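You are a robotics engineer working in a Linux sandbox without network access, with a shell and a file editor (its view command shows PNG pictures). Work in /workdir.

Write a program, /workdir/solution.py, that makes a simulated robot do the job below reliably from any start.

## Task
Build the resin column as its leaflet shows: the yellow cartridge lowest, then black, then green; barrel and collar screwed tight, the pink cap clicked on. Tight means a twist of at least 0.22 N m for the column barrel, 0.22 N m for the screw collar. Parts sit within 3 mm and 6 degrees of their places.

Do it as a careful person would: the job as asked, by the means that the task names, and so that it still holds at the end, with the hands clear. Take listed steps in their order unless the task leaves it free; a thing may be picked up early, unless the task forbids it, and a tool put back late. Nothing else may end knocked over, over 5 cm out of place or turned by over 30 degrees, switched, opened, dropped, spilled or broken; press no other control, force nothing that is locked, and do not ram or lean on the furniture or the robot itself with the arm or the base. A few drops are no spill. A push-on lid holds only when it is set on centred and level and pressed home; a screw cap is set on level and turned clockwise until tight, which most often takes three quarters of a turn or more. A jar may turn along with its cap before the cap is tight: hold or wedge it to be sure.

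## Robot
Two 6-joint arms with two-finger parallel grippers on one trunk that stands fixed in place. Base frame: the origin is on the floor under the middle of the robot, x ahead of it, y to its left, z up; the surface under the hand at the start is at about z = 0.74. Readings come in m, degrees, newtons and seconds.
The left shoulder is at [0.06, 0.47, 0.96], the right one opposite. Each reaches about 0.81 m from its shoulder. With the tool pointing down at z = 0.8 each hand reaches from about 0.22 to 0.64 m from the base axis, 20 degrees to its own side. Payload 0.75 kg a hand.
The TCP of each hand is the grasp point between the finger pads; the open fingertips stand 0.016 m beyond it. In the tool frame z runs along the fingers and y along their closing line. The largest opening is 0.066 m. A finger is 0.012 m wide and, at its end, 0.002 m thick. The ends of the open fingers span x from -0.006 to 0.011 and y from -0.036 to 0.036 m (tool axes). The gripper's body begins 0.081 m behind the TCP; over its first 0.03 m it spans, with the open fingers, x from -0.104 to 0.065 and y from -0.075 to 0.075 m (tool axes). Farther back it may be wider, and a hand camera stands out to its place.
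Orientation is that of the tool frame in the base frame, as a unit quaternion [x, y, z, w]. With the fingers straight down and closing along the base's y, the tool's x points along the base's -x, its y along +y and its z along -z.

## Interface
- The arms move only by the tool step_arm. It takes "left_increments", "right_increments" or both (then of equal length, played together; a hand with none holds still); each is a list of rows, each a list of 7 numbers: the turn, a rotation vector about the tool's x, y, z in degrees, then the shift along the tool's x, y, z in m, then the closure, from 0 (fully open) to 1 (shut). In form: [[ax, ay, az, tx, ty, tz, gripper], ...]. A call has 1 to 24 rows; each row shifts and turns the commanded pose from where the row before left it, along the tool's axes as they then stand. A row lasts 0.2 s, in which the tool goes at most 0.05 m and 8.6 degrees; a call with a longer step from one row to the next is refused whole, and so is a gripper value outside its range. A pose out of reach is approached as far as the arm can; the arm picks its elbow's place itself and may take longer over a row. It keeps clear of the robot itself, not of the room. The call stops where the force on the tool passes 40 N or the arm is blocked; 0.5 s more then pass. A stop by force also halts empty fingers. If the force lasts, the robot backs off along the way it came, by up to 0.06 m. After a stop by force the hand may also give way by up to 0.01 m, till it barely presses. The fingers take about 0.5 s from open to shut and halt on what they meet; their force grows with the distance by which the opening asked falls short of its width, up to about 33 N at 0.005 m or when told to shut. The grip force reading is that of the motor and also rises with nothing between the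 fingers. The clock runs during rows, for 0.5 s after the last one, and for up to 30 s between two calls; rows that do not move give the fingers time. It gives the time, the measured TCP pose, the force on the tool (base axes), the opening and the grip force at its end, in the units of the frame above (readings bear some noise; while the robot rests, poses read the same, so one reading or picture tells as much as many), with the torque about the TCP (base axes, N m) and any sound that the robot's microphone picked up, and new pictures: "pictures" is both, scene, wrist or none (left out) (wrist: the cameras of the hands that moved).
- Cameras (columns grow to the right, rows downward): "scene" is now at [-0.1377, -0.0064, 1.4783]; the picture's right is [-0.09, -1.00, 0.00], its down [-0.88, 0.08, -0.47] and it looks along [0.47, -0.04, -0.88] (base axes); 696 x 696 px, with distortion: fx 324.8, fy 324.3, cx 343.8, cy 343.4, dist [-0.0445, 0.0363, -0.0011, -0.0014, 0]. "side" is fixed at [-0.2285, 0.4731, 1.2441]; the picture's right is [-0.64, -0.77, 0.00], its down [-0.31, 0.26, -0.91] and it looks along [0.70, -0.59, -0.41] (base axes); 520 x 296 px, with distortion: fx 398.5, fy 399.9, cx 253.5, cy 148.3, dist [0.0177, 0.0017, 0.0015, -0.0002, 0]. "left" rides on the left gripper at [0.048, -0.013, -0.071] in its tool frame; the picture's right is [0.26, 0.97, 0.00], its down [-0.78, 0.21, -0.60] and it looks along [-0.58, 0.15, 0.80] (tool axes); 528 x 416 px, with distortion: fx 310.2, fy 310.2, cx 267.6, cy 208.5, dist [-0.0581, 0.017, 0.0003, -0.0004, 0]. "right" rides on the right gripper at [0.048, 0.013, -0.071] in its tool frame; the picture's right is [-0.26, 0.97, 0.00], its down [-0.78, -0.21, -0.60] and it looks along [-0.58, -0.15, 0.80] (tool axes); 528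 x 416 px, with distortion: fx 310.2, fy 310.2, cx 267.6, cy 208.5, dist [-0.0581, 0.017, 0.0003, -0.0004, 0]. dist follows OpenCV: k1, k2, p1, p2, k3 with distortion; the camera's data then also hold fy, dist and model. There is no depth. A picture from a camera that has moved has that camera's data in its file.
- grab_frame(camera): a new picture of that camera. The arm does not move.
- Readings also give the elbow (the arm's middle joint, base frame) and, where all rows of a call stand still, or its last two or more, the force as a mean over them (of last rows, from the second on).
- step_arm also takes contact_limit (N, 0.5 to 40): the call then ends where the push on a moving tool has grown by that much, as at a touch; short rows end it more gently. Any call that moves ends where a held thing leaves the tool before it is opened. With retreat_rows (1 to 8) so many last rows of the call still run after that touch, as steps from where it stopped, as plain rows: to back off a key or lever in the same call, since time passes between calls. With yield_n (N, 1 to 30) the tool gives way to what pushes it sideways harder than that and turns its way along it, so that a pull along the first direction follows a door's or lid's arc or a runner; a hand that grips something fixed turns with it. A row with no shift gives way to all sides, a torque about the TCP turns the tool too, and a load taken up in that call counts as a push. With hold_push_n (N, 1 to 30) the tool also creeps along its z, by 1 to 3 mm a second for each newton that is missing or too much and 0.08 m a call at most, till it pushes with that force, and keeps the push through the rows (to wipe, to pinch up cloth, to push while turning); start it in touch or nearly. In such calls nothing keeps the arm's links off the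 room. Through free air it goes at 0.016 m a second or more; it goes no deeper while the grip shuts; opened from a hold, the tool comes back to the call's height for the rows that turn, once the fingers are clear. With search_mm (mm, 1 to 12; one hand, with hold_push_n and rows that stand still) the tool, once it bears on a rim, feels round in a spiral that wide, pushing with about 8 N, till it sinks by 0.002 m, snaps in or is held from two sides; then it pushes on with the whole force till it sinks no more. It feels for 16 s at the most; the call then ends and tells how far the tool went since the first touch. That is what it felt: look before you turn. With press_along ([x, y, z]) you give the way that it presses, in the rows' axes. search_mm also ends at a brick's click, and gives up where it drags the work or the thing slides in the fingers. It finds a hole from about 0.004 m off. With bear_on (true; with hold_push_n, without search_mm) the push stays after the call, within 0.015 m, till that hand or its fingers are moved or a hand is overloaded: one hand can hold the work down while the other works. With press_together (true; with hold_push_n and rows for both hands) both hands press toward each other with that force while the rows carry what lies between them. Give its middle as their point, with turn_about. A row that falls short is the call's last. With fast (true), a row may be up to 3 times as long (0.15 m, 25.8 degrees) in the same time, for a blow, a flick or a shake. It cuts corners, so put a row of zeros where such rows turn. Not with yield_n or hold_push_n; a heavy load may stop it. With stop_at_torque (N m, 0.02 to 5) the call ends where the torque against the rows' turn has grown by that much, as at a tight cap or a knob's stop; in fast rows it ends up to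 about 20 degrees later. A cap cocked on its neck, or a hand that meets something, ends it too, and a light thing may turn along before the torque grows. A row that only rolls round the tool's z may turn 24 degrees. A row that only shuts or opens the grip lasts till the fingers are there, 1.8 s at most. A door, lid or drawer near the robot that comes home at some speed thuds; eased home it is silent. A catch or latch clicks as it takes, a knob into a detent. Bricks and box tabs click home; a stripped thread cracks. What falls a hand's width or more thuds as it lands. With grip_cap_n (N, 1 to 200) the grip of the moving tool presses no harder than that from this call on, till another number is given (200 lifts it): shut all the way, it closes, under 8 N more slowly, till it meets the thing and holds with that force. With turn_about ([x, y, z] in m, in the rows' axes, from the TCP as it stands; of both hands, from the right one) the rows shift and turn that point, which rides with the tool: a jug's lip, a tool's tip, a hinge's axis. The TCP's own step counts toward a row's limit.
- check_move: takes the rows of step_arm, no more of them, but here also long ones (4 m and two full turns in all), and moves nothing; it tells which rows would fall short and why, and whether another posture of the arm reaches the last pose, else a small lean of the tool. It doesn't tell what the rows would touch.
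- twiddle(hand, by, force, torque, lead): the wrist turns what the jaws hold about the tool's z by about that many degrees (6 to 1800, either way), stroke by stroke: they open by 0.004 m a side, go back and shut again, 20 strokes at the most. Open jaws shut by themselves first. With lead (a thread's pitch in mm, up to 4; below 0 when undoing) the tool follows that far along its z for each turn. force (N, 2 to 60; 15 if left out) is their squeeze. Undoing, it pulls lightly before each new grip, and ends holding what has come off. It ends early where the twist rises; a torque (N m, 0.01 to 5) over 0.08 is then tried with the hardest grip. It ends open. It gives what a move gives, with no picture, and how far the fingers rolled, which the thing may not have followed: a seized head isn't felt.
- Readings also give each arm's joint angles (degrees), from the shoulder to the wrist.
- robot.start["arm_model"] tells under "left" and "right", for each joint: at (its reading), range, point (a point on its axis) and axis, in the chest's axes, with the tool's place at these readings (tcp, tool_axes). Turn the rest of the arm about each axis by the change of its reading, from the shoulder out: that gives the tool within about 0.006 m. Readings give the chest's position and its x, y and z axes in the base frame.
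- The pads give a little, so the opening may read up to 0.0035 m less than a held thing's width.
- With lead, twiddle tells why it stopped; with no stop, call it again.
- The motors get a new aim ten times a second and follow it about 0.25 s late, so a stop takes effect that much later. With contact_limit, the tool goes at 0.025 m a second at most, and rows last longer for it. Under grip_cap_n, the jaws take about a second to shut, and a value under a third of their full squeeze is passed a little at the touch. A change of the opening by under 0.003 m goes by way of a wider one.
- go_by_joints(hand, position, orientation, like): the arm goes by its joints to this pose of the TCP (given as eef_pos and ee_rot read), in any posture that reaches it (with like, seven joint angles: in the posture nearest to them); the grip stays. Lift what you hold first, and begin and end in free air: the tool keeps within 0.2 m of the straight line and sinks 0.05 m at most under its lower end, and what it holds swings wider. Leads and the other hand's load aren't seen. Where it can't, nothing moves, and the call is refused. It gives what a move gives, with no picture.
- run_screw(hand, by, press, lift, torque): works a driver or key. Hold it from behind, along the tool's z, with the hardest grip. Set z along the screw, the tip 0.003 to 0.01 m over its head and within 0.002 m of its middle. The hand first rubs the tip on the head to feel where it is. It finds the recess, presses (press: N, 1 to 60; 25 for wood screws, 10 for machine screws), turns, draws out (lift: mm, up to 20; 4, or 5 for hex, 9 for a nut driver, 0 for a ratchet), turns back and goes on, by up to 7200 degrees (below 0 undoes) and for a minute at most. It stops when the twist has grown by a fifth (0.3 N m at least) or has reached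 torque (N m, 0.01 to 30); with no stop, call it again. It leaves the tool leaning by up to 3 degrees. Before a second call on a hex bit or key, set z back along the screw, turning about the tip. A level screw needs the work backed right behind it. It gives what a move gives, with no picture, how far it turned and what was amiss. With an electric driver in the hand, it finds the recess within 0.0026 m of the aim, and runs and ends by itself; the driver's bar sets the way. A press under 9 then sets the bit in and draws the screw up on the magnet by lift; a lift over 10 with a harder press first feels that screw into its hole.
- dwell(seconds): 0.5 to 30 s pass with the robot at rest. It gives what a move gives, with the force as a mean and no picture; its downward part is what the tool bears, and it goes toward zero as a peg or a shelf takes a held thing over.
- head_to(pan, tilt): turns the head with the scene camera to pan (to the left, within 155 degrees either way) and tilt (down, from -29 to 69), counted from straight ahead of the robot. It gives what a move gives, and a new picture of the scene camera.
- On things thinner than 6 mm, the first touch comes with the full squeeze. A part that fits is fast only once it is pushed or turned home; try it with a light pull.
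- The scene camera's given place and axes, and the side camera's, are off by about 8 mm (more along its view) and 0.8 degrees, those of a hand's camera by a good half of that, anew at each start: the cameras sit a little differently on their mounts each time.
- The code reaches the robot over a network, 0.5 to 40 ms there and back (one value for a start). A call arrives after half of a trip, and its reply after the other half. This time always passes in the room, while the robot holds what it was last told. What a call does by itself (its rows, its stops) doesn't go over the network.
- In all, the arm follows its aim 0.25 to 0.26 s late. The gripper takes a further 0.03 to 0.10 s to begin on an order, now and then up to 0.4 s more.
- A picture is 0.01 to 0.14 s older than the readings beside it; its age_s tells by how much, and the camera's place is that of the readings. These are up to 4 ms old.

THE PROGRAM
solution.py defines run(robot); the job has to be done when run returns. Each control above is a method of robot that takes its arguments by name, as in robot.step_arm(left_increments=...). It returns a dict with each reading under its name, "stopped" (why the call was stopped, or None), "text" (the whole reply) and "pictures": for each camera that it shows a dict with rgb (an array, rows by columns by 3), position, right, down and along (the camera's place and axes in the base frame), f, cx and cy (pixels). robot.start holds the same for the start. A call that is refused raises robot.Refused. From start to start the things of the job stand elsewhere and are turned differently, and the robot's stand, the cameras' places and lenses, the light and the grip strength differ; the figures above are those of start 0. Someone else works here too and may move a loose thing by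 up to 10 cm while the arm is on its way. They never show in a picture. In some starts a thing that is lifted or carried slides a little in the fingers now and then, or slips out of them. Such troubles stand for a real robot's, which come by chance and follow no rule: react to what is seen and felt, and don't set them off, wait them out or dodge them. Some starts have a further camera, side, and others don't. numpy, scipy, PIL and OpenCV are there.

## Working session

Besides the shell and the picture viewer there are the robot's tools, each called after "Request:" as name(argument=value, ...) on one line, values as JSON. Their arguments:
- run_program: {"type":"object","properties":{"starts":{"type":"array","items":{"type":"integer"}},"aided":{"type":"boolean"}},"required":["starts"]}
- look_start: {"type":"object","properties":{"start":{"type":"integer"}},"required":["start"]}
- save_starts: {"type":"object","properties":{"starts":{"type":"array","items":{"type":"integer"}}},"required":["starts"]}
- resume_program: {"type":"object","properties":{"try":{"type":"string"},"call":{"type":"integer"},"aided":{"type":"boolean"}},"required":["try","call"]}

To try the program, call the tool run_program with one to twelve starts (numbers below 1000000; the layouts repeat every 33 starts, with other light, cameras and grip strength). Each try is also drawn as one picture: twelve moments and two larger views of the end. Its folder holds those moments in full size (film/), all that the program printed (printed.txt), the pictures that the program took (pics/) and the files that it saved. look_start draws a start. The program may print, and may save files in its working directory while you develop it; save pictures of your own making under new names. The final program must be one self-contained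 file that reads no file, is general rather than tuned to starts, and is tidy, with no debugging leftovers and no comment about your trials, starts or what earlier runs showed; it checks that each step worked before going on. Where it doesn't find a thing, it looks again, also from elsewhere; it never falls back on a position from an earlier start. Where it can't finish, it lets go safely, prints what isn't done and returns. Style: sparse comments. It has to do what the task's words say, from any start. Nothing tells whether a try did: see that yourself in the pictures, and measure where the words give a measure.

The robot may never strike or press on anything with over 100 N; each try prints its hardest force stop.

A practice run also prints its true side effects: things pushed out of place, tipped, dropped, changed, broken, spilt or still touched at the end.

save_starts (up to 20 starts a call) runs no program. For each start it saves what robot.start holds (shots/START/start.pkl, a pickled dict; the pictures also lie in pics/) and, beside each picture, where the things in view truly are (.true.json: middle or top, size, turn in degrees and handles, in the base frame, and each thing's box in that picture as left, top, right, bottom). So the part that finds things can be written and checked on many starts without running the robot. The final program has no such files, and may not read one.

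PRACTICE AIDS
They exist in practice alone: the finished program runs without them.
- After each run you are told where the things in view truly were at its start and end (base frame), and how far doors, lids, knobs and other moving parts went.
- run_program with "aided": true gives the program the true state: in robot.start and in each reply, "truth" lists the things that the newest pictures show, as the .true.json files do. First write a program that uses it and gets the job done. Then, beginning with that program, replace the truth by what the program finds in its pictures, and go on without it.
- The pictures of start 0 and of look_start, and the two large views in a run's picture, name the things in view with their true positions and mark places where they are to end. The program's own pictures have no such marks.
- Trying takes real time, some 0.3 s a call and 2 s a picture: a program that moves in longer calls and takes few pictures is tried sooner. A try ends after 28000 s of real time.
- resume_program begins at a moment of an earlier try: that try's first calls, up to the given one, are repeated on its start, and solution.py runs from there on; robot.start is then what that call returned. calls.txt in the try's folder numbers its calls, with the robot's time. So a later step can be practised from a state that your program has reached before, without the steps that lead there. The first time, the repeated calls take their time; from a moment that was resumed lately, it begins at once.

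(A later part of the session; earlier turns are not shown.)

```bash
cd /workdir; ls; ls src dev runs | head -100; cat build.sh; wc -l src/*.py dev/*.py
```

```text
__pycache__
build.sh
dev
pics
runs
shots
solution.py
src
start0
summ.py
dev:
a2.py
a3.py
boxpnp.py
cal1.py
cal2.py
cal3.py
cam.py
crop.py
dbg.py
dyn.py
e1.py
e2.py
e3.py
e4.py
e5.py
e6.py
e7.py
e8.py
fing.py
kin.py
lib0.py
mont.py
off.py
t1.py
t2.py
v1.py
vis.py
x1.py

runs:
003_start0
004_start28
005_start2
006_start2
007_start2
007_start35
008_start12
008_start30
008_start42
008_start9
009_start2
009_start35
009_start68
010_start35
010_start68
011_start2
011_start9
012_start9
013_start9
014_start2
014_start9

src:
a_geo.py
b_shapes.py
c_vision.py
d_arm.py
e_calib.py
f_plan.py
#!/bin/bash
# build.sh [extra dev files]
cd /workdir; cat src/[a-y]_*.py "$@" > solution.py; python -m py_compile solution.py && wc -l solution.py
   81 src/a_geo.py
  124 src/b_shapes.py
  120 src/c_vision.py
  128 src/d_arm.py
   58 src/e_calib.py
  128 src/f_plan.py
    8 dev/a2.py
   17 dev/a3.py
   23 dev/boxpnp.py
   35 dev/cal1.py
  104 dev/cal2.py
   22 dev/cal3.py
   12 dev/cam.py
   11 dev/crop.py
   63 dev/dbg.py
   28 dev/dyn.py
   24 dev/e1.py
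   18 dev/e2.py
   30 dev/e3.py
   20 dev/e4.py
   35 dev/e5.py
   32 dev/e6.py
   28 dev/e7.py
   28 dev/e8.py
   40 dev/fing.py
   20 dev/kin.py
   38 dev/lib0.py
   15 dev/mont.py
   15 dev/off.py
   10 dev/t1.py
   15 dev/t2.py
   14 dev/v1.py
   67 dev/vis.py
  167 dev/x1.py
 1578 total
```

```bash
cd /workdir; cat src/a_geo.py src/b_shapes.py
```

```text
import numpy as np
import cv2
from scipy.spatial.transform import Rotation

# Lengths are in mm; poses are 4 x 4 matrices in the base frame.
SHOULDER = {'left': np.array([60., 470, 960]), 'right': np.array([60., -470, 960])}
UPPER, FORE, HAND = 305.9, 300.0, 199.7
FLANGE = np.array([[0, 0, 1], [0, 1, 0], [-1, 0, 0.]])
UP = np.array([0, 0, 1.])


def unit(v):
    v = np.asarray(v, float)
    return v / (np.linalg.norm(v, axis=-1, keepdims=True) + 1e-12)


def rot(degrees):
    return cv2.Rodrigues(np.radians(np.asarray(degrees, float)))[0]


def frame(p=(0, 0, 0), R=None):
    T = np.eye(4)
    T[:3, 3] = p
    if R is not None:
        T[:3, :3] = R
    return T


def inv(T):
    return frame(-T[:3, :3].T @ T[:3, 3], T[:3, :3].T)


def put(T, points):
    return np.asarray(points, float) @ T[:3, :3].T + T[:3, 3]


def step(x):
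    return frame(x[:3], rot(x[3:6]))


def unstep(T):
    return np.r_[T[:3, 3], Rotation.from_matrix(T[:3, :3]).as_rotvec(degrees=True)]


def span(A, B):
    """The distance and the angle between two poses."""
    return np.linalg.norm(unstep(inv(A) @ B).reshape(2, 3), axis=1)


def lean(azimuth, tilt):
    """Tool axes: the fingers point down and lean towards the azimuth, closing level."""
    return rot([0, 0, azimuth]) @ rot([0, 180 - tilt, 0])


def forward(hand, q):
    R = rot([0, 0, q[0]]) @ rot([0, q[1], 0])
    p = SHOULDER[hand] + R[:, 2] * UPPER
    R = R @ rot([0, q[2] - 90, 0])
    p = p + R[:, 0] * FORE
    R = R @ rot([q[3], 0, 0]) @ rot([0, q[4], 0])
    return frame(p + R[:, 0] * HAND, R @ rot([q[5], 0, 0]) @ FLANGE)


def stretch(hand, T):
    return np.linalg.norm(T[:3, 3] - HAND * T[:3, 2] - SHOULDER[hand])


def inverse(hand, T):
    w = T[:3, 3] - HAND * T[:3, 2] - SHOULDER[hand]
    elbow = np.arccos(np.clip((w @ w - UPPER ** 2 - FORE ** 2) / (2 * UPPER * FORE), -1, 1))
    pitch = np.arctan2(np.hypot(w[0], w[1]), w[2])
    pitch -= np.arctan2(FORE * np.sin(elbow), UPPER + FORE * np.cos(elbow))
    q = np.degrees([np.arctan2(w[1], w[0]), pitch, elbow])
    M = (rot([0, 0, q[0]]) @ rot([0, q[1] + q[2] - 90, 0])).T @ T[:3, :3] @ FLANGE.T
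    wrist = [np.arctan2(M[1, 0], -M[2, 0]), np.arccos(np.clip(M[0, 0], -1, 1)), np.arctan2(M[0, 1], M[0, 2])]
    return np.r_[q, np.degrees(wrist)]


def blend(A, B, s):
    turn = unstep(inv(A) @ B)[3:]
    return frame(A[:3, 3] + s * (B[:3, 3] - A[:3, 3]), A[:3, :3] @ rot(s * turn))


def circle(r, z, n):
    a = (np.arange(n) + .5) * 2 * np.pi / n
    return np.c_[r * np.cos(a), r * np.sin(a), np.full(n, z)], np.c_[-np.sin(a), np.cos(a), np.zeros(n)]


def line(a, b, n):
    a, b = np.array(a, float), np.array(b, float)
    return a + (np.arange(n)[:, None] + .5) / n * (b - a), np.tile(unit(b - a), (n, 1))


def joined(pieces):
    return [np.concatenate(column) for column in zip(*pieces)]


class Shape:
    """A turned part on the origin, axis up: tubes are (bore, radius, bottom, top), rings are visible edges."""

    def __init__(self, tubes, rings, walls=(), clear=False):
        self.tubes, self.rings, self.walls, self.clear = tubes, rings, walls, clear
        self.radius = max(t[1] for t in tubes)
        self.height = max(t[3] for t in tubes)
        self.edges = joined([circle(r, z, int(np.clip(3 * r, 20, 60))) for r, z in rings])

    def hides(self, points, eye, skin=.35):
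        hidden = np.zeros(len(points), bool)
        d = eye - points
        dz = np.where(abs(d[:, 2]) < 1e-6, 1e-6, d[:, 2])
        a = (d[:, :2] ** 2).sum(1) + 1e-9
        b = (points[:, :2] * d[:, :2]).sum(1)
        c = (points[:, :2] ** 2).sum(1)
        for bore, radius, bottom, top in self.tubes[self.clear:]:
            ends = (np.array([[bottom + skin], [top - skin]]) - points[:, 2]) / dz
            t0, t1 = np.maximum(ends.min(0), 0), np.minimum(ends.max(0), 1)
            t = np.stack([np.minimum(np.maximum(-b / a, t0), t1), t0, t1])
            r2 = a * t * t + 2 * b * t + c
            inside = r2.max(0) > ((bore + skin) ** 2 if bore else -1)
            hidden |= (t1 > t0) & (r2[0] < (radius - skin) ** 2) & inside
        return hidden

    def outline(self, eye):
        pieces = [self.edges]
        for r, bottom, top in self.walls:
            spread = np.arccos(r / max(r, np.hypot(eye[0], eye[1])))
            for a in np.arctan2(eye[1], eye[0]) + np.array([-spread, spread]):
                x, y = r * np.cos(a), r * np.sin(a)
                pieces.append(line([x, y, bottom], [x, y, top], int(np.clip((top - bottom) / 2.5, 3, 24))))
        points, tangents = joined(pieces)
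        seen = ~self.hides(points, eye)
        return points[seen], tangents[seen]


class Foot(Shape):
    def outline(self, eye):
        pieces = [Shape.outline(self, eye)]
        for quarter in range(4):
            R = rot([0, 0, 90 * quarter])
            e = eye @ R
            if e[0] < PLATE - 5:
                x, z = PLATE - FILLET, PLATE_TOP - FILLET
                d = unit([e[0] - x, 0, e[2] - z])
                points, tangents = line([x, 5 - x, z], [x, x - 5, z], 16)
                points = (points + FILLET * np.array([d[2], 0, -d[0]])) @ R.T
                seen = ~self.hides(points, eye)
                pieces.append((points[seen], tangents[seen] @ R.T))
        return joined(pieces)


class Fingers:
    """Both fingers in the tool frame."""

    def __init__(self, opening):
        self.gap = opening / 2

    def outline(self, eye):
        pieces = []
        for side in (-1, 1):
            far = [[-1.65 - .354 * d, side * (self.gap + .097 * d), TIP - d] for d in (2, 45)]
            near = [[8.18 + .202 * d, side * (self.gap + 1.8 + .433 * d), TIP - d] for d in (2, 32)]
            end = [[x, side * self.gap, TIP] for x in (0, 6.7)]
            pieces += [line(*far, 25), line(*near, 25), line(*end, 8)]
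        return joined(pieces)

    def hides(self, points, eye, margin=1.5):
        hidden = np.zeros(len(points), bool)
        for side in (-1, 1):
            normals = np.array([[0, 0, 1], [-1, 0, .354], [1, 0, .202], [0, -side, -.097], [0, side, .433]])
            limits = np.array([0, 1.65, 8.18, -self.gap, self.gap + 1.8]) + margin
            room = limits - (points - [0, 0, TIP]) @ normals.T
            rate = (eye - points) @ normals.T
            t = room / np.where(abs(rate) < 1e-9, 1e-9, rate)
            hidden |= np.where(rate < 0, t, 0).max(1).clip(0) < np.where(rate >= 0, t, 1).min(1).clip(None, 1)
        return hidden


TIP = 16.65
PLATE, PLATE_TOP, FILLET = 55, 16, 3
RIM, SOCKET = 58, 46

FOOT = Foot([(20.45, 24.5, SOCKET, RIM), (20.45, 25, SOCKET, RIM - .5), (0, 25, 0, SOCKET)],
            [(20.45, RIM), (25, RIM - .5), (25, PLATE_TOP)], [(25, 24, 56)])


def disc(radius, height, bore=0):
    rings = [(radius, height), (radius, 0)] + ([(bore, height), (bore, 0)] if bore else [])
    return Shape([(bore, radius, 0, height)], rings)


CARTRIDGE = Shape([(0, 16, 0, 29), (0, 13, 29, 30)], [(16, 29), (13, 30), (16, 1)], [(16, 3, 27)])
SHAPES = {
    'large frit': disc(20, 4),
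    'seal ring': disc(20, 3, 12),
    'column barrel': Shape([(17, 20, 0, 106), (20, 23, 90, 93)], [(20, 106), (17, 106), (23, 93), (23, 90), (20, 0)],
                           [(20, 5, 85)], clear=True),
    'yellow cartridge': CARTRIDGE,
    'black cartridge': CARTRIDGE,
    'green cartridge': CARTRIDGE,
    'small frit': disc(16, 4),
    'column head': Shape([(0, 16, 0, 10), (0, 20, 10, 13), (0, 6.35, 13, 34), (0, 3, 34, 42)],
                         [(20, 13), (20, 10), (16, 0), (6.35, 34), (6.35, 13)], [(6.35, 15, 32)]),
    'screw collar': Shape([(7.5, 25, 16, 20), (20.5, 25, 0, 16)], [(25, 20), (7.5, 20), (25, 0)], [(25, 2, 18)]),
    'luer cap': Shape([(0, 6.5, 0, 16)], [(6.5, 16), (6.5, 0)], [(6.5, 2, 14)]),
}
```

```bash
cd /workdir; cat src/c_vision.py src/d_arm.py
```

```text
class Picture:
    def __init__(self, data, arm=None):
        self.rgb = np.ascontiguousarray(data['rgb'], np.float32)
        self.focal = np.array([data['f'], data.get('fy', data['f'])])
        self.centre = np.array([data['cx'], data['cy']])
        self.dist = np.array(data.get('dist', [0] * 5), float)
        self.size = np.array(self.rgb.shape[1::-1])
        axes = np.array([data['right'], data['down'], data['along']], float).T
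        self.given = frame(1000 * np.array(data['position']), Rotation.from_matrix(axes).as_matrix())
        self.arm = arm
        if arm:
            self.q, self.fingers = arm.q.copy(), Fingers(arm.opening)
            self.load = arm.held and (arm.held.shape, arm.grasp.copy())

    @property
    def pose(self):
        return self.arm.true(self.q) @ self.arm.mount if self.arm else self.given

    def pixels(self, points):
        """Pixels of points in the camera's frame, and which of them lie in the picture."""
        xy = points[..., :2] / np.maximum(points[..., 2:], 1)
        x, y = xy[..., 0], xy[..., 1]
        k1, k2, p1, p2, k3 = self.dist
        r2 = x * x + y * y
        k = 1 + r2 * (k1 + r2 * (k2 + r2 * k3))
        bent = np.stack([x * k + 2 * p1 * x * y + p2 * (r2 + 2 * x * x),
                         y * k + 2 * p2 * x * y + p1 * (r2 + 2 * y * y)], -1)
        uv = bent * self.focal + self.centre
        return uv, (points[..., 2] > 15) & (r2 < 3) & ((uv > 3) & (uv < self.size - 4)).all(-1)

    def sample(self, uv, image=None):
        uv = uv.astype(np.float32)
        return cv2.remap(self.rgb if image is None else image, uv[..., 0], uv[..., 1], cv2.INTER_LINEAR,
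                         borderMode=cv2.BORDER_REPLICATE)

    def screened(self, points, shape=None):
        """Which points of the camera's frame lie behind the fingers or behind what they hold."""
        if not self.arm or isinstance(shape, Fingers):
            return np.zeros(len(points), bool)
        hidden = self.fingers.hides(put(self.arm.mount, points), self.arm.mount[:3, 3])
        if self.load and self.load[0] is not shape:
            back = inv(self.load[1]) @ self.arm.mount
            hidden |= self.load[0].hides(put(back, points), back[:3, 3], -1.5)
        return hidden

    def trace(self, shape, C, others=()):
        """The outline of a shape whose pose in the camera's frame is C: points, pixels and normals."""
        points, tangents = shape.outline(inv(C)[:3, 3])
        seen = put(C, points)
        uv, ok = self.pixels(seen)
        ok &= ~self.screened(seen, shape)
        for other, T in others:
            back = inv(T) @ self.pose
            ok &= ~other.hides(put(back, seen), back[:3, 3], -.5)
        along = unit(self.pixels(put(C, points + .1 * tangents))[0] - uv)
        return points[ok], uv[ok], along[ok, ::-1] * [-1, 1]

    def edges(self, uv, normals, band):
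        """Offset and strength of the best colour edge across each outline point."""
        k = np.arange(-band - 1.5, band + 1.6, .5)
        comb = uv[:, None] + k[:, None] * normals[:, None]
        aside = (normals[:, ::-1] * [-1, 1])[:, None]
        strip = sum(self.sample(comb + s * aside) for s in (-1.2, 0, 1.2)) / 3
        slope = (strip[:, 4:] - strip[:, :-4] + strip[:, 3:-1] - strip[:, 1:-3]) / 2
        g, k = np.sqrt((slope ** 2).mean(2)), k[3:-3]
        peak = (g[:, 1:-1] >= g[:, :-2]) & (g[:, 1:-1] > g[:, 2:])
        merit = peak * np.sqrt(g[:, 1:-1]) * np.exp(-(k / band) ** 2)
        i, rows = merit.argmax(1), np.arange(len(uv))
        a, b, c = g[rows, i], g[rows, i + 1], g[rows, i + 2]
        return k[i] + (.25 * (a - c) / np.minimum(a - 2 * b + c, -1e-6)).clip(-.5, .5), b * (merit.max(1) > 0)

    def evidence(self, shape, C, band, others=()):
        """Normal equations for a small step of the shape in its own frame, and each edge's agreement."""
        points, uv, normals = self.trace(shape, C, others)
        if len(points) < 6:
            return np.zeros((6, 6)), np.zeros(6), np.zeros(0)
        offset, strength = self.edges(uv, normals, band)
        seen = put(C, points)
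        across = normals * self.focal / seen[:, 2:]
        pull = np.c_[across, -(across * seen[:, :2]).sum(1) / seen[:, 2]] @ C[:3, :3]
        J = np.c_[pull, np.radians(np.cross(points, pull))]
        sure = np.clip(strength / 10, 0, 1)
        weight = sure ** 2 / (1 + (4 * offset / band) ** 2) / max(1, band / 2) ** 2
        return J.T @ (weight[:, None] * J), J.T @ (weight * offset), sure * np.exp(-(offset / 1.5) ** 2)

    def shift(self, shape, C, reach, others=()):
        """C moved across the view to where its outline best meets edges, within reach pixels."""
        _, uv, normals = self.trace(shape, C, others)
        if len(uv) < 6:
            return C
        if not hasattr(self, 'slopes'):
            soft = cv2.GaussianBlur(self.rgb, (0, 0), 1.3)
            gx, gy = cv2.Sobel(soft, -1, 1, 0) / 8, cv2.Sobel(soft, -1, 0, 1) / 8
            self.slopes = np.stack([(gx * gx).mean(2), (gx * gy).mean(2), (gy * gy).mean(2)])
            self.slopes /= self.slopes[0] + self.slopes[2] + 4
        padded = np.pad(self.slopes, ((0, 0), (reach, reach), (reach, reach)))
        n = 2 * reach + 1
        score = np.zeros((n, n))
        for (x, y), (a, b) in zip(uv.round().astype(int), normals):
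            xx, xy, yy = padded[:, y:y + n, x:x + n]
            score += (a * a - .3) * xx + 2 * a * b * xy + (b * b - .3) * yy
        best = np.array(np.unravel_index(score.argmax(), score.shape))[::-1] - reach
        depth = put(C, [0, 0, getattr(shape, 'height', 0) / 2])[2]
        return frame(np.r_[best / self.focal * depth, 0]) @ C


def fit(shape, views, T, spread, bands=(6, 3, 2), others=(), prior=None):
    """Fits a pose to the edges in views, each (picture, camera pose); spread is the prior's, in the shape's frame."""
    prior = T if prior is None else prior
    stiffness = np.diag(1 / np.asarray(spread, float) ** 2)
    for band in np.repeat(bands, 2):
        H, g, agreement = stiffness.copy(), stiffness @ unstep(inv(T) @ prior), []
        for picture, camera in views:
            h, b, a = picture.evidence(shape, inv(camera) @ T, band, others)
            H, g = H + h, g + b
            agreement += list(a)
        T = T @ step(np.linalg.solve(H, g))
    return T, sum(agreement) / (len(agreement) + 5)


MOUNT = {'left': [48, -13, -71, -31.2, -23.96, 72.36], 'right': [48, 13, -71, -25.68, -33.37, 100.8]}
MAX_STRETCH = 594
FRICTION = np.array([.13, .7, .33, .15, .17, .12])  # degrees by which a sliding joint trails its aim
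CREEP_LEAD = np.array([.13, .6, .27])               # leads at which the big joints only creep
CREEP_TIME = np.array([4., 28, 10])
FULL_OPENING = 66.


def sag(q):
    forearm = np.cos(np.radians(q[1] + q[2] - 90))
    hand = np.cos(np.radians(q[1] + q[2] - 90 + q[4] * np.cos(np.radians(q[3]))))
    return np.array([0, .43 * np.sin(np.radians(q[1])) + .8 * forearm + .2 * hand,
                     .42 * forearm + .3 * hand, 0, .15 * hand, 0])


class Arm:
    """One arm. q are its joints as read; the true tool and camera follow from the calibrated offsets."""

    def __init__(self, robot, name):
        self.robot, self.name = robot, name
        self.errors = np.zeros(12)
        self.held = self.grasp = self.aim = None
        self.closure = 0.
        self.calibrated = False
        self.take(robot.start)

    @property
    def mount(self):
        return step(MOUNT[self.name]) @ step(self.errors[6:])

    @property
    def pose(self):
        return self.true(self.q)

    def true(self, q):
        return forward(self.name, q + self.errors[:6])

    def joints(self, T):
        return inverse(self.name, T) - self.errors[:6]

    def take(self, reply):
        self.reply = reply
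        axes = Rotation.from_quat(reply[self.name + '_ee_rot']).as_matrix()
        self.q = inverse(self.name, frame(1000 * np.array(reply[self.name + '_eef_pos']), axes))
        self.opening = 1000 * reply[self.name + '_opening']

    def anchor(self):
        """Gives the arm an absolute aim, so that the steps that follow can be counted from it."""
        T = forward(self.name, self.q - sag(self.q))
        position, quaternion = (T[:3, 3] / 1000).round(4), Rotation.from_matrix(T[:3, :3]).as_quat().round(3)
        self.aim = frame(1000 * position, Rotation.from_quat(quaternion).as_matrix())
        self.take(self.robot.go_by_joints(hand=self.name, position=position.tolist(), orientation=quaternion.tolist(),
                                          like=self.reply[self.name + '_joint angles']))

    def play(self, targets, look=False, **options):
        """Aims the joints at each target in turn, with the sag allowed for; may return a picture."""
        rows = []
        for q in targets:
            B = forward(self.name, q - sag(q))
            for left in range(int(max(span(self.aim, B) / [48, 8.3])) + 1, 0, -1):
                x = unstep(inv(self.aim) @ blend(self.aim, B, 1 / left))
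                turn, shift = x[3:].round(2), (x[:3] / 1000).round(4)  # the robot's own resolution
                rows.append([*turn.tolist(), *shift.tolist(), self.closure])
                self.aim = self.aim @ step(np.r_[1000 * shift, turn])
        for i in range(0, len(rows), 24):
            pictures = 'wrist' if look and i + 24 >= len(rows) else 'none'
            self.take(self.robot.step_arm(**{self.name + '_increments': rows[i:i + 24]}, pictures=pictures, **options))
            if self.reply['stopped']:
                self.aim = forward(self.name, self.q)
                return None
        return Picture(self.reply['pictures'][self.name], self) if look else None

    def follow(self, poses, look=False, **options):
        """Goes through the poses, one a row, leading each joint by its friction."""
        path = np.array([self.q] + [self.joints(T) for T in poses])
        lead, targets = np.zeros(6), []
        for q, change in zip(path[1:], np.diff(path, axis=0)):
            lead = np.where(abs(change) > .02, np.sign(change) * FRICTION, lead)
            targets += [q - change + .8 * lead] * (not targets) + [q + lead]
        return self.play(targets + targets[-1:] + [path[-1]], look, **options)

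    def go(self, *waypoints, speed=120, look=False, **options):
        poses, A = [], self.pose
        for B in waypoints:
            n = int(max(span(A, B) * [1, 4]) / speed * 5) + 2
            poses += [self.within(blend(A, B, s * (.5 + s * (1.5 - s)))) for s in np.arange(1, n + 1) / n]
            A = B
        return self.follow(poses, look, **options)

    def within(self, T):
        w = T[:3, 3] - HAND * T[:3, 2] - SHOULDER[self.name]
        excess = np.linalg.norm(w) - MAX_STRETCH - 4
        return frame(-max(excess, 0) * unit(w * [1, 1, 0])) @ T

    def creep(self, point, goal, level=.2, height=.5):
        """Brings a point of the tool frame to the goal by letting the big joints creep."""
        for _ in range(8):
            here = put(self.pose, point)
            miss = goal - here
            if np.hypot(miss[0], miss[1]) < level and abs(miss[2]) < height:
                return True
            J = np.array([put(self.true(self.q + d), point) - here for d in np.eye(6)[:3] / 100]).T * 100
            turn = np.linalg.solve(J, miss)
            if abs(miss[2]) > height + 2.5 or np.hypot(miss[0], miss[1]) > 3:
                self.follow([frame(miss) @ self.pose])
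                continue
            rate = CREEP_LEAD / CREEP_TIME
            seconds = np.clip(max(abs(turn) / rate * [1, abs(miss[2]) > height, 1]), 1, 4.4)
            turn[1] = np.clip(turn[1], -rate[1] * seconds, rate[1] * seconds)
            turn[::2] = np.linalg.solve(J[:2, ::2], miss[:2] - J[:2, 1] * turn[1])
            turn = np.r_[np.clip(turn, -rate * seconds, rate * seconds), 0, 0, 0]
            lead = turn * np.r_[CREEP_TIME, 0, 0, 0] / seconds
            n = int(round(seconds * 5))
            self.play([self.q + lead + turn * k / n for k in range(n)] + [self.q + turn])
        return False

    def look(self):
        return self.play([self.q], look=True)

    def open(self, opening=FULL_OPENING, look=False):
        self.closure = float(np.clip(1 - opening / FULL_OPENING, 0, 1))
        return self.play([self.q] * 3, look)

    def shut(self, force, look=False):
        self.closure = 1.
        return self.play([self.q] * 5, look, grip_cap_n=force)
```

```bash
cd /workdir; cat src/e_calib.py src/f_plan.py dev/dbg.py
```

```text
ERROR_SPREAD = np.array([1, .7, .7, 2, 1, 1.5, 3, 3, 7, .5, .5, .5])
VIEW_NOISE = np.diag([.15, .15, .15, .08, .08, .08]) ** 2


class Calibration:
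    """Joint offsets, camera mounts and the foot's pose, from all sightings of the foot and the fingers."""

    def __init__(self, arms, foot):
        self.arms, self.guess = arms, foot
        self.place = np.zeros(4)
        self.sightings = []

    @property
    def foot(self):
        return self.guess @ step([*self.place[:3], 0, 0, self.place[3]])

    def expected(self, arm, q):
        return inv(arm.mount) if q is None else inv(arm.true(q) @ arm.mount) @ self.foot

    def add(self, picture, shape, reach=0, others=()):
        """Adds a sighting of the foot (or of the fingers); tells whether the shape was there."""
        q = None if isinstance(shape, Fingers) else picture.q
        C = self.expected(picture.arm, q)
        if reach:
            C = picture.shift(shape, C, reach, others)
        spread = [4, 4, 4, 1.5, 1.5, 1.5] if reach else [1, 1, 1, .5, .5, .5]
        bands = (24, 12, 6, 3, 2) if q is None else (10, 5, 3, 2) if reach else (4, 2)
        C, agreement = fit(shape, [(picture, np.eye(4))], C, spread, bands, others)
        H, g, edges = picture.evidence(shape, C, 2, others)
        if agreement < .5 or edges.sum() < 30:
            return False
        soften = np.linalg.inv(np.eye(6) + H @ VIEW_NOISE)
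        self.sightings.append((picture.arm, q, C, soften @ H, soften @ g))
        self.solve()
        return True

    def solve(self):
        def assign(x):
            self.place = x[24:]
            for i, arm in enumerate(self.arms):
                arm.errors = x[12 * i:12 * i + 12]

        def misfits(x):
            assign(x)
            return np.array([unstep(inv(C) @ self.expected(arm, q)) for arm, q, C, _, _ in self.sightings])

        x = np.concatenate([arm.errors for arm in self.arms] + [self.place])
        stiffness = 1 / np.r_[ERROR_SPREAD, ERROR_SPREAD, 20, 20, 8, 3] ** 2
        for _ in range(2):
            now = misfits(x)
            slopes = np.stack([(misfits(x + d) - now) * 100 for d in np.eye(len(x)) / 100], -1)
            H, g = np.diag(stiffness), -stiffness * x
            for (_, _, _, h, b), J, e in zip(self.sightings, slopes, now):
                H, g = H + J.T @ h @ J, g + J.T @ (b - h @ e)
            x = x + np.linalg.solve(H, g)
        assign(x)


# Where each part is pinched: height on the part, its width there, depth behind the fingertips, force.
GRIPS = {
    'large frit': (2.3, 40, .5, 12), 'seal ring': (1.8, 40, .5, 12), 'small frit': (2.3, 32, .5, 12),
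    'yellow cartridge': (23, 32, 3.5, 15), 'black cartridge': (23, 32, 3.5, 15), 'green cartridge': (23, 32, 3.5, 15),
    'column barrel': (101, 40, 3.5, 20), 'column head': (25, 13, 3.5, 15),
    'screw collar': (12, 50, 3.5, 20), 'luer cap': (11, 13, 3.5, 15),
}
# Height of each part's underside in the finished column, over the foot's underside.
SEATS = {
    'large frit': 46, 'seal ring': 50, 'column barrel': 53, 'yellow cartridge': 53, 'black cartridge': 83,
    'green cartridge': 113, 'small frit': 143, 'column head': 149, 'screw collar': 146, 'luer cap': 183,
}
JOINT_LOW, JOINT_HIGH = np.array([-170, -85, 10, -165, -100, -168]), np.array([170, 77, 150, 165, 118, 168])


class Part:
    def __init__(self, name):
        self.name, self.shape = name, SHAPES[name]
        self.height, self.width, self.depth, self.force = GRIPS[name]
        self.pose = None
        self.fitted = False

    @property
    def centre(self):
        return put(self.pose, [0, 0, self.shape.height / 2])

    @property
    def tilt(self):
        return np.degrees(np.arccos(np.clip(self.pose[2, 2], -1, 1)))

    @property
    def opening(self):
        return min(self.width + 16, FULL_OPENING)

    def hold(self, azimuth, tilt):
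        """The tool's pose in the part's frame."""
        pinch = [3.3 + (4.4 - self.depth) * np.clip(tilt / 20, -1, 1), 0, TIP - self.depth]
        return frame([0, 0, self.height], lean(azimuth, tilt)) @ frame(-np.array(pinch))


def hand_spheres(opening):
    balls = []
    for side in (-1, 1):
        for d in (1, 5, 11, 20, 32, 46, 62, 80):
            r = .9 + .168 * min(d, 60)
            y = side * (opening / 2 + .097 * d + r)
            balls += [[x, y, TIP - d, r] for x in np.linspace(r - 1.65 - .354 * min(d, 60), 8.18 + .202 * d - r, 3)]
    balls += [[x, y, -102, 22] for x in (-14, 14) for y in (-56, -28, 0, 28, 56)]
    balls += [[x, y, z, 25] for x in (-50, -80) for y in (-9, 9) for z in (-106, -132)]
    balls += [[48, y, -73, 19] for y in (-13, 13)] + [[0, 0, z, 40] for z in (-140, -170, -200)]
    return np.array(balls, float)


def rim_spheres(shape, T):
    points = np.concatenate([circle(t[1], z, 12)[0] for t in shape.tubes for z in t[2:]])
    return np.c_[put(T, points), np.zeros(len(points))]


class Room:
    """What the hands have to keep clear of."""

    def __init__(self, parts, foot):
        self.parts, self.foot = parts, foot

    def on_board(self, points, margin=0):
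        local = put(inv(self.foot), points)
        return (abs(local[..., 0] + 30) < 135 + margin) & (abs(local[..., 1]) < 270 + margin)

    def floor(self, points, margin=0):
        return self.foot[2, 3] - 8 * ~self.on_board(points, margin)

    def posts(self, ignore=()):
        """Upright cylinders round everything: x, y, radius, top."""
        x, y, z = self.foot[:3, 3]
        posts = [[x + a, y + b, 30, z + PLATE_TOP] for a in (-33, 0, 33) for b in (-33, 0, 33)]
        posts += [[x, y, 25, z + RIM], [x - 35, y, 12, z + 36]]
        for part in self.parts:
            if part.pose is not None and part not in ignore:
                points = rim_spheres(part.shape, part.pose)
                reach = np.hypot(*(points[:, :2] - part.centre[:2]).T).max()
                posts.append([*part.centre[:2], reach, points[:, 2].max()])
        return np.array(posts)

    def clearance(self, arm, T, balls, posts):
        """Gaps from the hand at T to the posts, to the table and to where the leaflet may stand."""
        q = arm.joints(T)
        elbow = SHOULDER[arm.name] + UPPER * (rot([0, 0, q[0]]) @ rot([0, q[1], 0]))[:, 2]
        forearm = np.linspace(T[:3, 3] - HAND * T[:3, 2], elbow, 8)
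        points = np.r_[put(T, balls[:, :3]), forearm]
        radii = np.r_[balls[:, 3], np.full(8, 36)]
        aside = np.linalg.norm(points[:, None, :2] - posts[:, :2], axis=2) - posts[:, 2]
        above = points[:, 2:] - posts[:, 3]
        gaps = np.where((aside > 0) & (above > 0), np.hypot(aside, above), np.maximum(aside, above))
        cloth = 45 * (abs(points[:, 1] - self.foot[1, 3]) > 285)
        table = points[:, 2] - self.floor(points, 2) - cloth
        leaflet = self.foot[0, 3] + 125 + .4 * (points[:, 2] - self.foot[2, 3]) - points[:, 0]
        return [(gap - radii).min() for gap in (gaps.min(1), table, leaflet)]

    def cost(self, arm, T, opening, posts, lifts=(0, 25)):
        """How awkward it is to work at T; infinite where it cannot be done."""
        raised = [frame(lift * UP) @ T for lift in lifts]
        far = max(stretch(arm.name, A) for A in raised)
        q = arm.joints(T)
        if far > MAX_STRETCH or (q < JOINT_LOW).any() or (q > JOINT_HIGH).any() or abs(q[4]) < 12:
            return np.inf
        balls = hand_spheres(opening)
        things, table, leaflet = np.min([self.clearance(arm, A, balls, posts) for A in raised], 0)
        if things < 3 or table < .3:
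            return np.inf
        return (max(0, far - 570) + 2 * max(0, 15 - things) + 1.5 * max(0, -leaflet) + max(0, 35 - abs(q[4]))
                + .1 * abs(q[5]) + .1 * abs(q[3]))

    def route(self, arm, B, opening=FULL_OPENING, ignore=()):
        """Waypoints to B: up, across at the lowest height that is clear, and down."""
        A, balls = arm.pose, hand_spheres(opening)
        if arm.held:
            balls = np.r_[balls, rim_spheres(arm.held.shape, arm.grasp)]
        posts = self.posts([arm.held, *ignore])
        for z in np.arange(max(A[2, 3], B[2, 3]), 1150, 15):
            ends = [arm.within(frame((z - T[2, 3]) * UP) @ T) for T in (A, B)]
            n = int(np.linalg.norm(unstep(inv(A) @ B) * [1, 1, 1, 2, 2, 2]) / 15) + 2
            path = [arm.within(blend(*ends, s)) for s in np.linspace(0, 1, n)]
            gaps = np.array([self.clearance(arm, T, balls, posts)[:2] for T in path])
            if (gaps.min(0) >= np.minimum(12, gaps[[0, -1]].min(0) - .5)).all() and gaps.min() > 2:
                break
        return [T for T, end in zip(ends, (A, B)) if abs(T[2, 3] - end[2, 3]) > 1] + [B]


import pickle, time
np.set_printoptions(precision=2, suppress=True, linewidth=200)
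LOGF = open('log.txt', 'w')
DATA = dict(pics=[], moves=[])
TRUTH = {}
STATE = dict(calls=0, clock=0.)
TN = {'yellow cartridge': 'resin cartridge', 'black cartridge': 'carbon cartridge', 'green cartridge': 'guard cartridge'}


def log(*a):
    print('[%d %.0f]' % (STATE['calls'], STATE['clock']), *[round(float(x), 2) if isinstance(x, (float, np.floating)) else x for x in a], file=LOGF, flush=True)


def truth(name):
    t = TRUTH.get(TN.get(name, name))
    return t and 'T%s t%s z%s @%d' % ([round(v * 1000) for v in t['centre']], t['tilt'], [round(v * 1000) for v in t['foot_top_z']], t['call'])


class Spy:
    def __init__(self, robot):
        self.robot, self.Refused = robot, robot.Refused
        self.start = robot.start
        self.see(robot.start)

    def see(self, r):
        STATE['clock'] = r.get('clock', STATE['clock'])
        for t in r.get('truth') or []:
            TRUTH[t['name']] = dict(t, call=STATE['calls'])
        extra = [l for l in r.get('text', '').split('\n') if not l.startswith(('clock', 'left', 'right', 'chest', 'head pan'))]
        if r.get('stopped') or (extra and STATE['calls']):
            if r.get('stopped') or any('icture' not in l and l for l in extra):
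                log('   REPLY', r.get('stopped'), ' | '.join(l for l in extra if 'icture' not in l)[:300])

    def __getattr__(self, name):
        def call(**kw):
            r = getattr(self.robot, name)(**kw)
            STATE['calls'] += 1
            self.see(r)
            return r
        return call


_init = Picture.__init__
def _picture(self, data, arm=None):
    _init(self, data, arm)
    self.call = STATE['calls']
    if arm:
        DATA['pics'].append(dict(call=self.call, arm=arm.name, q=self.q, opening=arm.opening, errors=arm.errors.copy(),
                                 held=arm.held and arm.held.name, grasp=None if arm.held is None else arm.grasp.copy()))
Picture.__init__ = _picture
_follow = Arm.follow
def _logged(self, poses, *a, **kw):
    q0 = self.q.copy(); q1 = self.joints(poses[-1]); q2 = self.joints(poses[-2]) if len(poses) > 1 else q0
    r = _follow(self, poses, *a, **kw)
    DATA['moves'].append((STATE['calls'], self.name, q0, q2, q1, self.q.copy(), self.held and self.held.name))
    return r
Arm.follow = _logged


def dump(**kw):
    pickle.dump(dict(DATA, **kw), open('data.pkl', 'wb'))
```

```bash
cd /workdir; cat dev/x1.py dev/off.py
```

```text
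class Job:
    def __init__(self, robot):
        self.robot = robot
        self.arms = [Arm(robot, name) for name in SHOULDER]
        self.parts = {name: Part(name) for name in SEATS}
        c = TRUTH['column foot']['centre']
        self.calibration = Calibration(self.arms, frame([c[0] * 1000, c[1] * 1000, 748]))
        self.room = Room(self.parts.values(), self.calibration.foot)
        for p in self.parts.values():
            t = TRUTH.get(TN.get(p.name, p.name))
            if t: p.pose = frame([t['centre'][0] * 1000, t['centre'][1] * 1000, t['foot_top_z'][0] * 1000])

    def bearing(self, arm, point):
        d = point - SHOULDER[arm.name]
        return np.degrees(np.arctan2(d[1], d[0]))

    def park(self, arm):
        side = np.sign(SHOULDER[arm.name][1])
        arm.go(frame([330, side * 400, 1030], lean(-15 * side, 10)), speed=200)

    def calibrate(self, arm):
        side = np.sign(SHOULDER[arm.name][1])
        cal = self.calibration; old = cal.foot
        for opening in (66, 36):
            if opening == 66:
                p = arm.go(frame([560, side * 330, 1130], lean(-10 * side, 55)), speed=200, look=True)
            else:
                p = arm.open(opening, look=True)
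            log('fingers', cal.add(p, p.fingers, 30), arm.errors[6:])
        arm.open()
        for az, tilt, roll, dist in ((0, 0, 0, 230), (0, 5, 0, 150), (40, 20, 0, 150), (-40, 20, 0, 150), (0, 15, 70, 150), (0, 15, -70, 150), (0, 30, 0, 150)):
            target = put(cal.foot, [0, 0, 45])
            for more in range(0, 50, 5):
                R = lean(self.bearing(arm, target) + az, tilt + more) @ rot([0, 0, roll])
                C = frame(R=R) @ arm.mount
                T = frame(target - C[:3, :3] @ (dist * np.array([0, -.2, 1])) - C[:3, 3], R)
                if stretch(arm.name, T) < 585: break
            T[2, 3] = max(T[2, 3], target[2] + 60)
            while min(self.room.clearance(arm, T, hand_spheres(66), self.room.posts())[:2]) < 25: T[2, 3] += 10
            p = arm.go(*self.room.route(arm, T), speed=180, look=True)
            e0 = cal.expected(arm, p.q)
            ok = cal.add(p, FOOT, 50 if len(cal.sightings) < 5 else 15)
            log('calib', more, ok, unstep(inv(e0) @ cal.expected(arm, p.q)), arm.errors)
        self.room.foot = cal.foot
        for p in self.parts.values():
            if p.pose is not None: p.pose = cal.foot @ inv(old) @ p.pose
        log('foot', cal.foot[:3, 3])

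    def plan(self, arm, part, tilts):
        posts = self.room.posts([part]); best = (np.inf,)
        seat = self.room.foot @ frame([0, 0, max(SEATS[part.name] + 5, self.top() - 748)])
        for t in tilts:
            a = min((self.room.cost(arm, part.pose @ part.hold(az, t), part.opening, posts), az) for az in range(-180, 180, 15))
            b = min((self.room.cost(arm, seat @ part.hold(az, t), part.opening, posts, (3, 15)), az) for az in range(-180, 180, 15))
            best = min(best, (a[0] + b[0] + .3 * abs(t), t, a[1], b[1]))
        log('plan', part.name, best)
        return best

    def top(self):
        return max([self.room.foot[2, 3] + RIM] + [p.pose[2, 3] + p.shape.height for p in self.parts.values() if p.fitted])

    def pick(self, arm, part, az, tilt):
        hold = part.hold(az, tilt); views = []
        for lift in (45, 20):
            T = frame(lift * UP) @ part.pose @ hold
            p = arm.go(*(self.room.route(arm, T) if lift > 30 else [T]), look=True)
            views.append((p, p.pose)); prior = part.pose
            if lift > 30:
                C = p.shift(part.shape, inv(p.pose) @ part.pose, 25)
                ray = put(p.pose @ C, [0, 0, part.shape.height / 2]) - p.pose[:3, 3]
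                prior = frame(p.pose[:3, 3] + ray * (part.centre[2] - p.pose[2, 3]) / ray[2] - part.centre) @ part.pose
            new, agree = fit(part.shape, views, prior, [3, 3, .7, .3, .3, .01], (6, 3, 2))
            log('seen', part.name, new[:3, 3], new[:3, 3] - part.pose[:3, 3], agree, truth(part.name)); part.pose = new
        arm.open(part.opening)
        T = part.pose @ hold
        arm.go(frame(3 * UP) @ T, speed=40)
        arm.go(T, speed=20)
        e = arm.pose[:3, 3] - T[:3, 3]
        ok = arm.creep([0, 0, TIP], put(T, [0, 0, TIP]), .5, .35 if part.shape.height < 6 else 1.5)
        log('at part', e, ok, unstep(inv(T) @ arm.pose))
        arm.shut(part.force)
        arm.held, arm.grasp = part, inv(arm.pose) @ part.pose @ frame(R=rot([0, 0, az]))
        arm.grasp[1, 3] = 0
        log('shut', arm.opening, arm.reply[arm.name + '_gripper_force'], unstep(inv(T) @ arm.pose))
        p = arm.go(frame(25 * UP) @ arm.pose, speed=50, look=True)
        self.in_hand(arm, p)

    def in_hand(self, arm, p):
        new, agree = fit(arm.held.shape, [(p, arm.mount)], arm.grasp, [1, 1, .7, 1, 1, .01], (6, 3, 2))
        log('in hand', unstep(inv(arm.grasp) @ new), agree, arm.opening, truth(arm.held.name)); arm.grasp = new

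    def align(self, arm, az, mouth, gap=1.2):
        part = arm.held; column = self.room.foot; views = []
        barrel = self.parts['column barrel']
        shape, base = (barrel.shape, inv(self.room.foot) @ barrel.pose) if barrel.fitted else (FOOT, np.eye(4))
        self.goal = lambda z: column @ frame([0, 0, z], rot([0, 0, az])) @ inv(arm.grasp)
        for lift in (14, 4):
            T = self.goal(mouth + lift)
            p = arm.go(*(self.room.route(arm, T) if lift > 10 else [T]), speed=120 if lift > 10 else 30, look=True)
            self.in_hand(arm, p); views.append((p, p.pose))
            new, agree = fit(shape, views, column @ base, [1, 1, .3, .05, .05, .3], (5, 3, 2), prior=self.room.foot @ base)
            column = new @ inv(base); log('target', unstep(inv(self.room.foot) @ column), agree)
        self.column = column
        arm.go(self.goal(mouth + gap + .5), speed=20)
        log('hover', self.offset(arm))
        ok = arm.creep(arm.grasp[:3, 3], put(column, [0, 0, mouth + gap]), .15, .6)
        log('crept', ok, self.offset(arm))

    def offset(self, arm):
        T = inv(self.column) @ arm.pose @ arm.grasp
        return np.r_[T[:3, 3], np.degrees(T[:2, 2])]

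    def lower(self, arm, z, speed=10, look=False):
        p = arm.go(self.goal(z), speed=speed, look=look)
        log('lower', z, self.offset(arm), arm.reply[arm.name + '_force'])
        return p

    def release(self, arm):
        part = arm.held
        part.pose = self.room.foot @ frame([0, 0, SEATS[part.name]]); part.fitted = True; arm.held = None
        arm.open(part.opening, look=True)
        log('released', truth(part.name))
        arm.go(arm.within(frame(30 * UP) @ arm.pose), speed=60, look=True)
        arm.open()
        log('after', truth(part.name), truth('column foot'))

    def screw(self, arm, part, tilt, az0, az1, torque, strokes):
        for k in range(strokes):
            A = inv(self.column) @ arm.pose
            angles = np.arange(0, az0 - az1 + .1, 4.)
            poses = [self.column @ frame([0, 0, -1.5 - a / 180], rot([0, 0, -a])) @ A for a in angles[1:]]
            p = arm.follow(poses, look=True, stop_at_torque=torque)
            B = inv(self.column) @ arm.pose
            log('stroke', unstep(B @ inv(A)), arm.reply[arm.name + '_wrist_torque'], arm.reply[arm.name + '_force'], arm.opening, truth(part.name), TRUTH[part.name]['yaw'], truth('column foot'), TRUTH['column foot']['yaw'])
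            if p is None or k == strokes - 1 or arm.opening < 20: break
            z = put(B, arm.grasp[:3, 3])[2]
            arm.open(part.width + 10)
            poses = [self.column @ frame([0, 0, z], rot([0, 0, a])) @ part.hold(0, tilt) for a in np.linspace(az1, az0, 10)]
            arm.follow(poses)
            arm.creep([0, 0, TIP], put(poses[-1], [0, 0, TIP]), .6, 1.5)
            arm.shut(part.force); arm.grasp = inv(part.hold(0, tilt))


def run(robot):
    robot = Spy(robot); job = Job(robot); arm = job.arms[0]
    try:
        for a in job.arms[::-1]:
            a.anchor(); job.park(a)
        job.calibrate(arm)
        tilts = (30,) if TRUTH['column foot']['centre'][1] < .15 else (10, 15, 20, 25, 30)
        for name in ('large frit', 'seal ring', 'column barrel'):
            part = job.parts[name]
            c, t, az, az2 = job.plan(arm, part, tilts)
            if name == 'column barrel': az2 += 30
            job.pick(arm, part, az, t)
            job.align(arm, az2, RIM)
            if name == 'column barrel':
                for z in (RIM - 2, RIM - 4, RIM - 7): job.lower(arm, z, look=True)
                job.screw(arm, part, t, az2, az2 - 60, .4, 9)
                arm.anchor()
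            else:
                job.lower(arm, RIM - 2, look=True)
            job.release(arm)
    finally:
        dump()
import pickle,glob,json,sys,time
for _f in sorted(glob.glob('/workdir/src/[a-y]_*.py')): exec(compile(open(_f).read(),_f,'exec'))
np.set_printoptions(precision=2,suppress=True,linewidth=200)
class Fake:
    def __init__(s,start): s.start=start
def overlay(pic,items,sc=2,im=None):
    if im is None: im=cv2.resize(pic.rgb[...,::-1].astype(np.uint8),None,fx=sc,fy=sc,interpolation=cv2.INTER_CUBIC)
    for shape,C in items:
        for u in pic.trace(shape,C)[1]: cv2.circle(im,tuple(np.round(((u+.5)*sc-.5)*16).astype(int)),14,(255,0,255),-1,cv2.LINE_AA,4)
    return im
def sheet(ims,cols,f='/tmp/a.png'):
    H=max(i.shape[0] for i in ims);W=max(i.shape[1] for i in ims)
    M=np.zeros((H*((len(ims)+cols-1)//cols),W*cols,3),np.uint8)
    for k,i in enumerate(ims): M[k//cols*H:k//cols*H+i.shape[0],k%cols*W:k%cols*W+i.shape[1]]=i
    cv2.imwrite(f,M)
```

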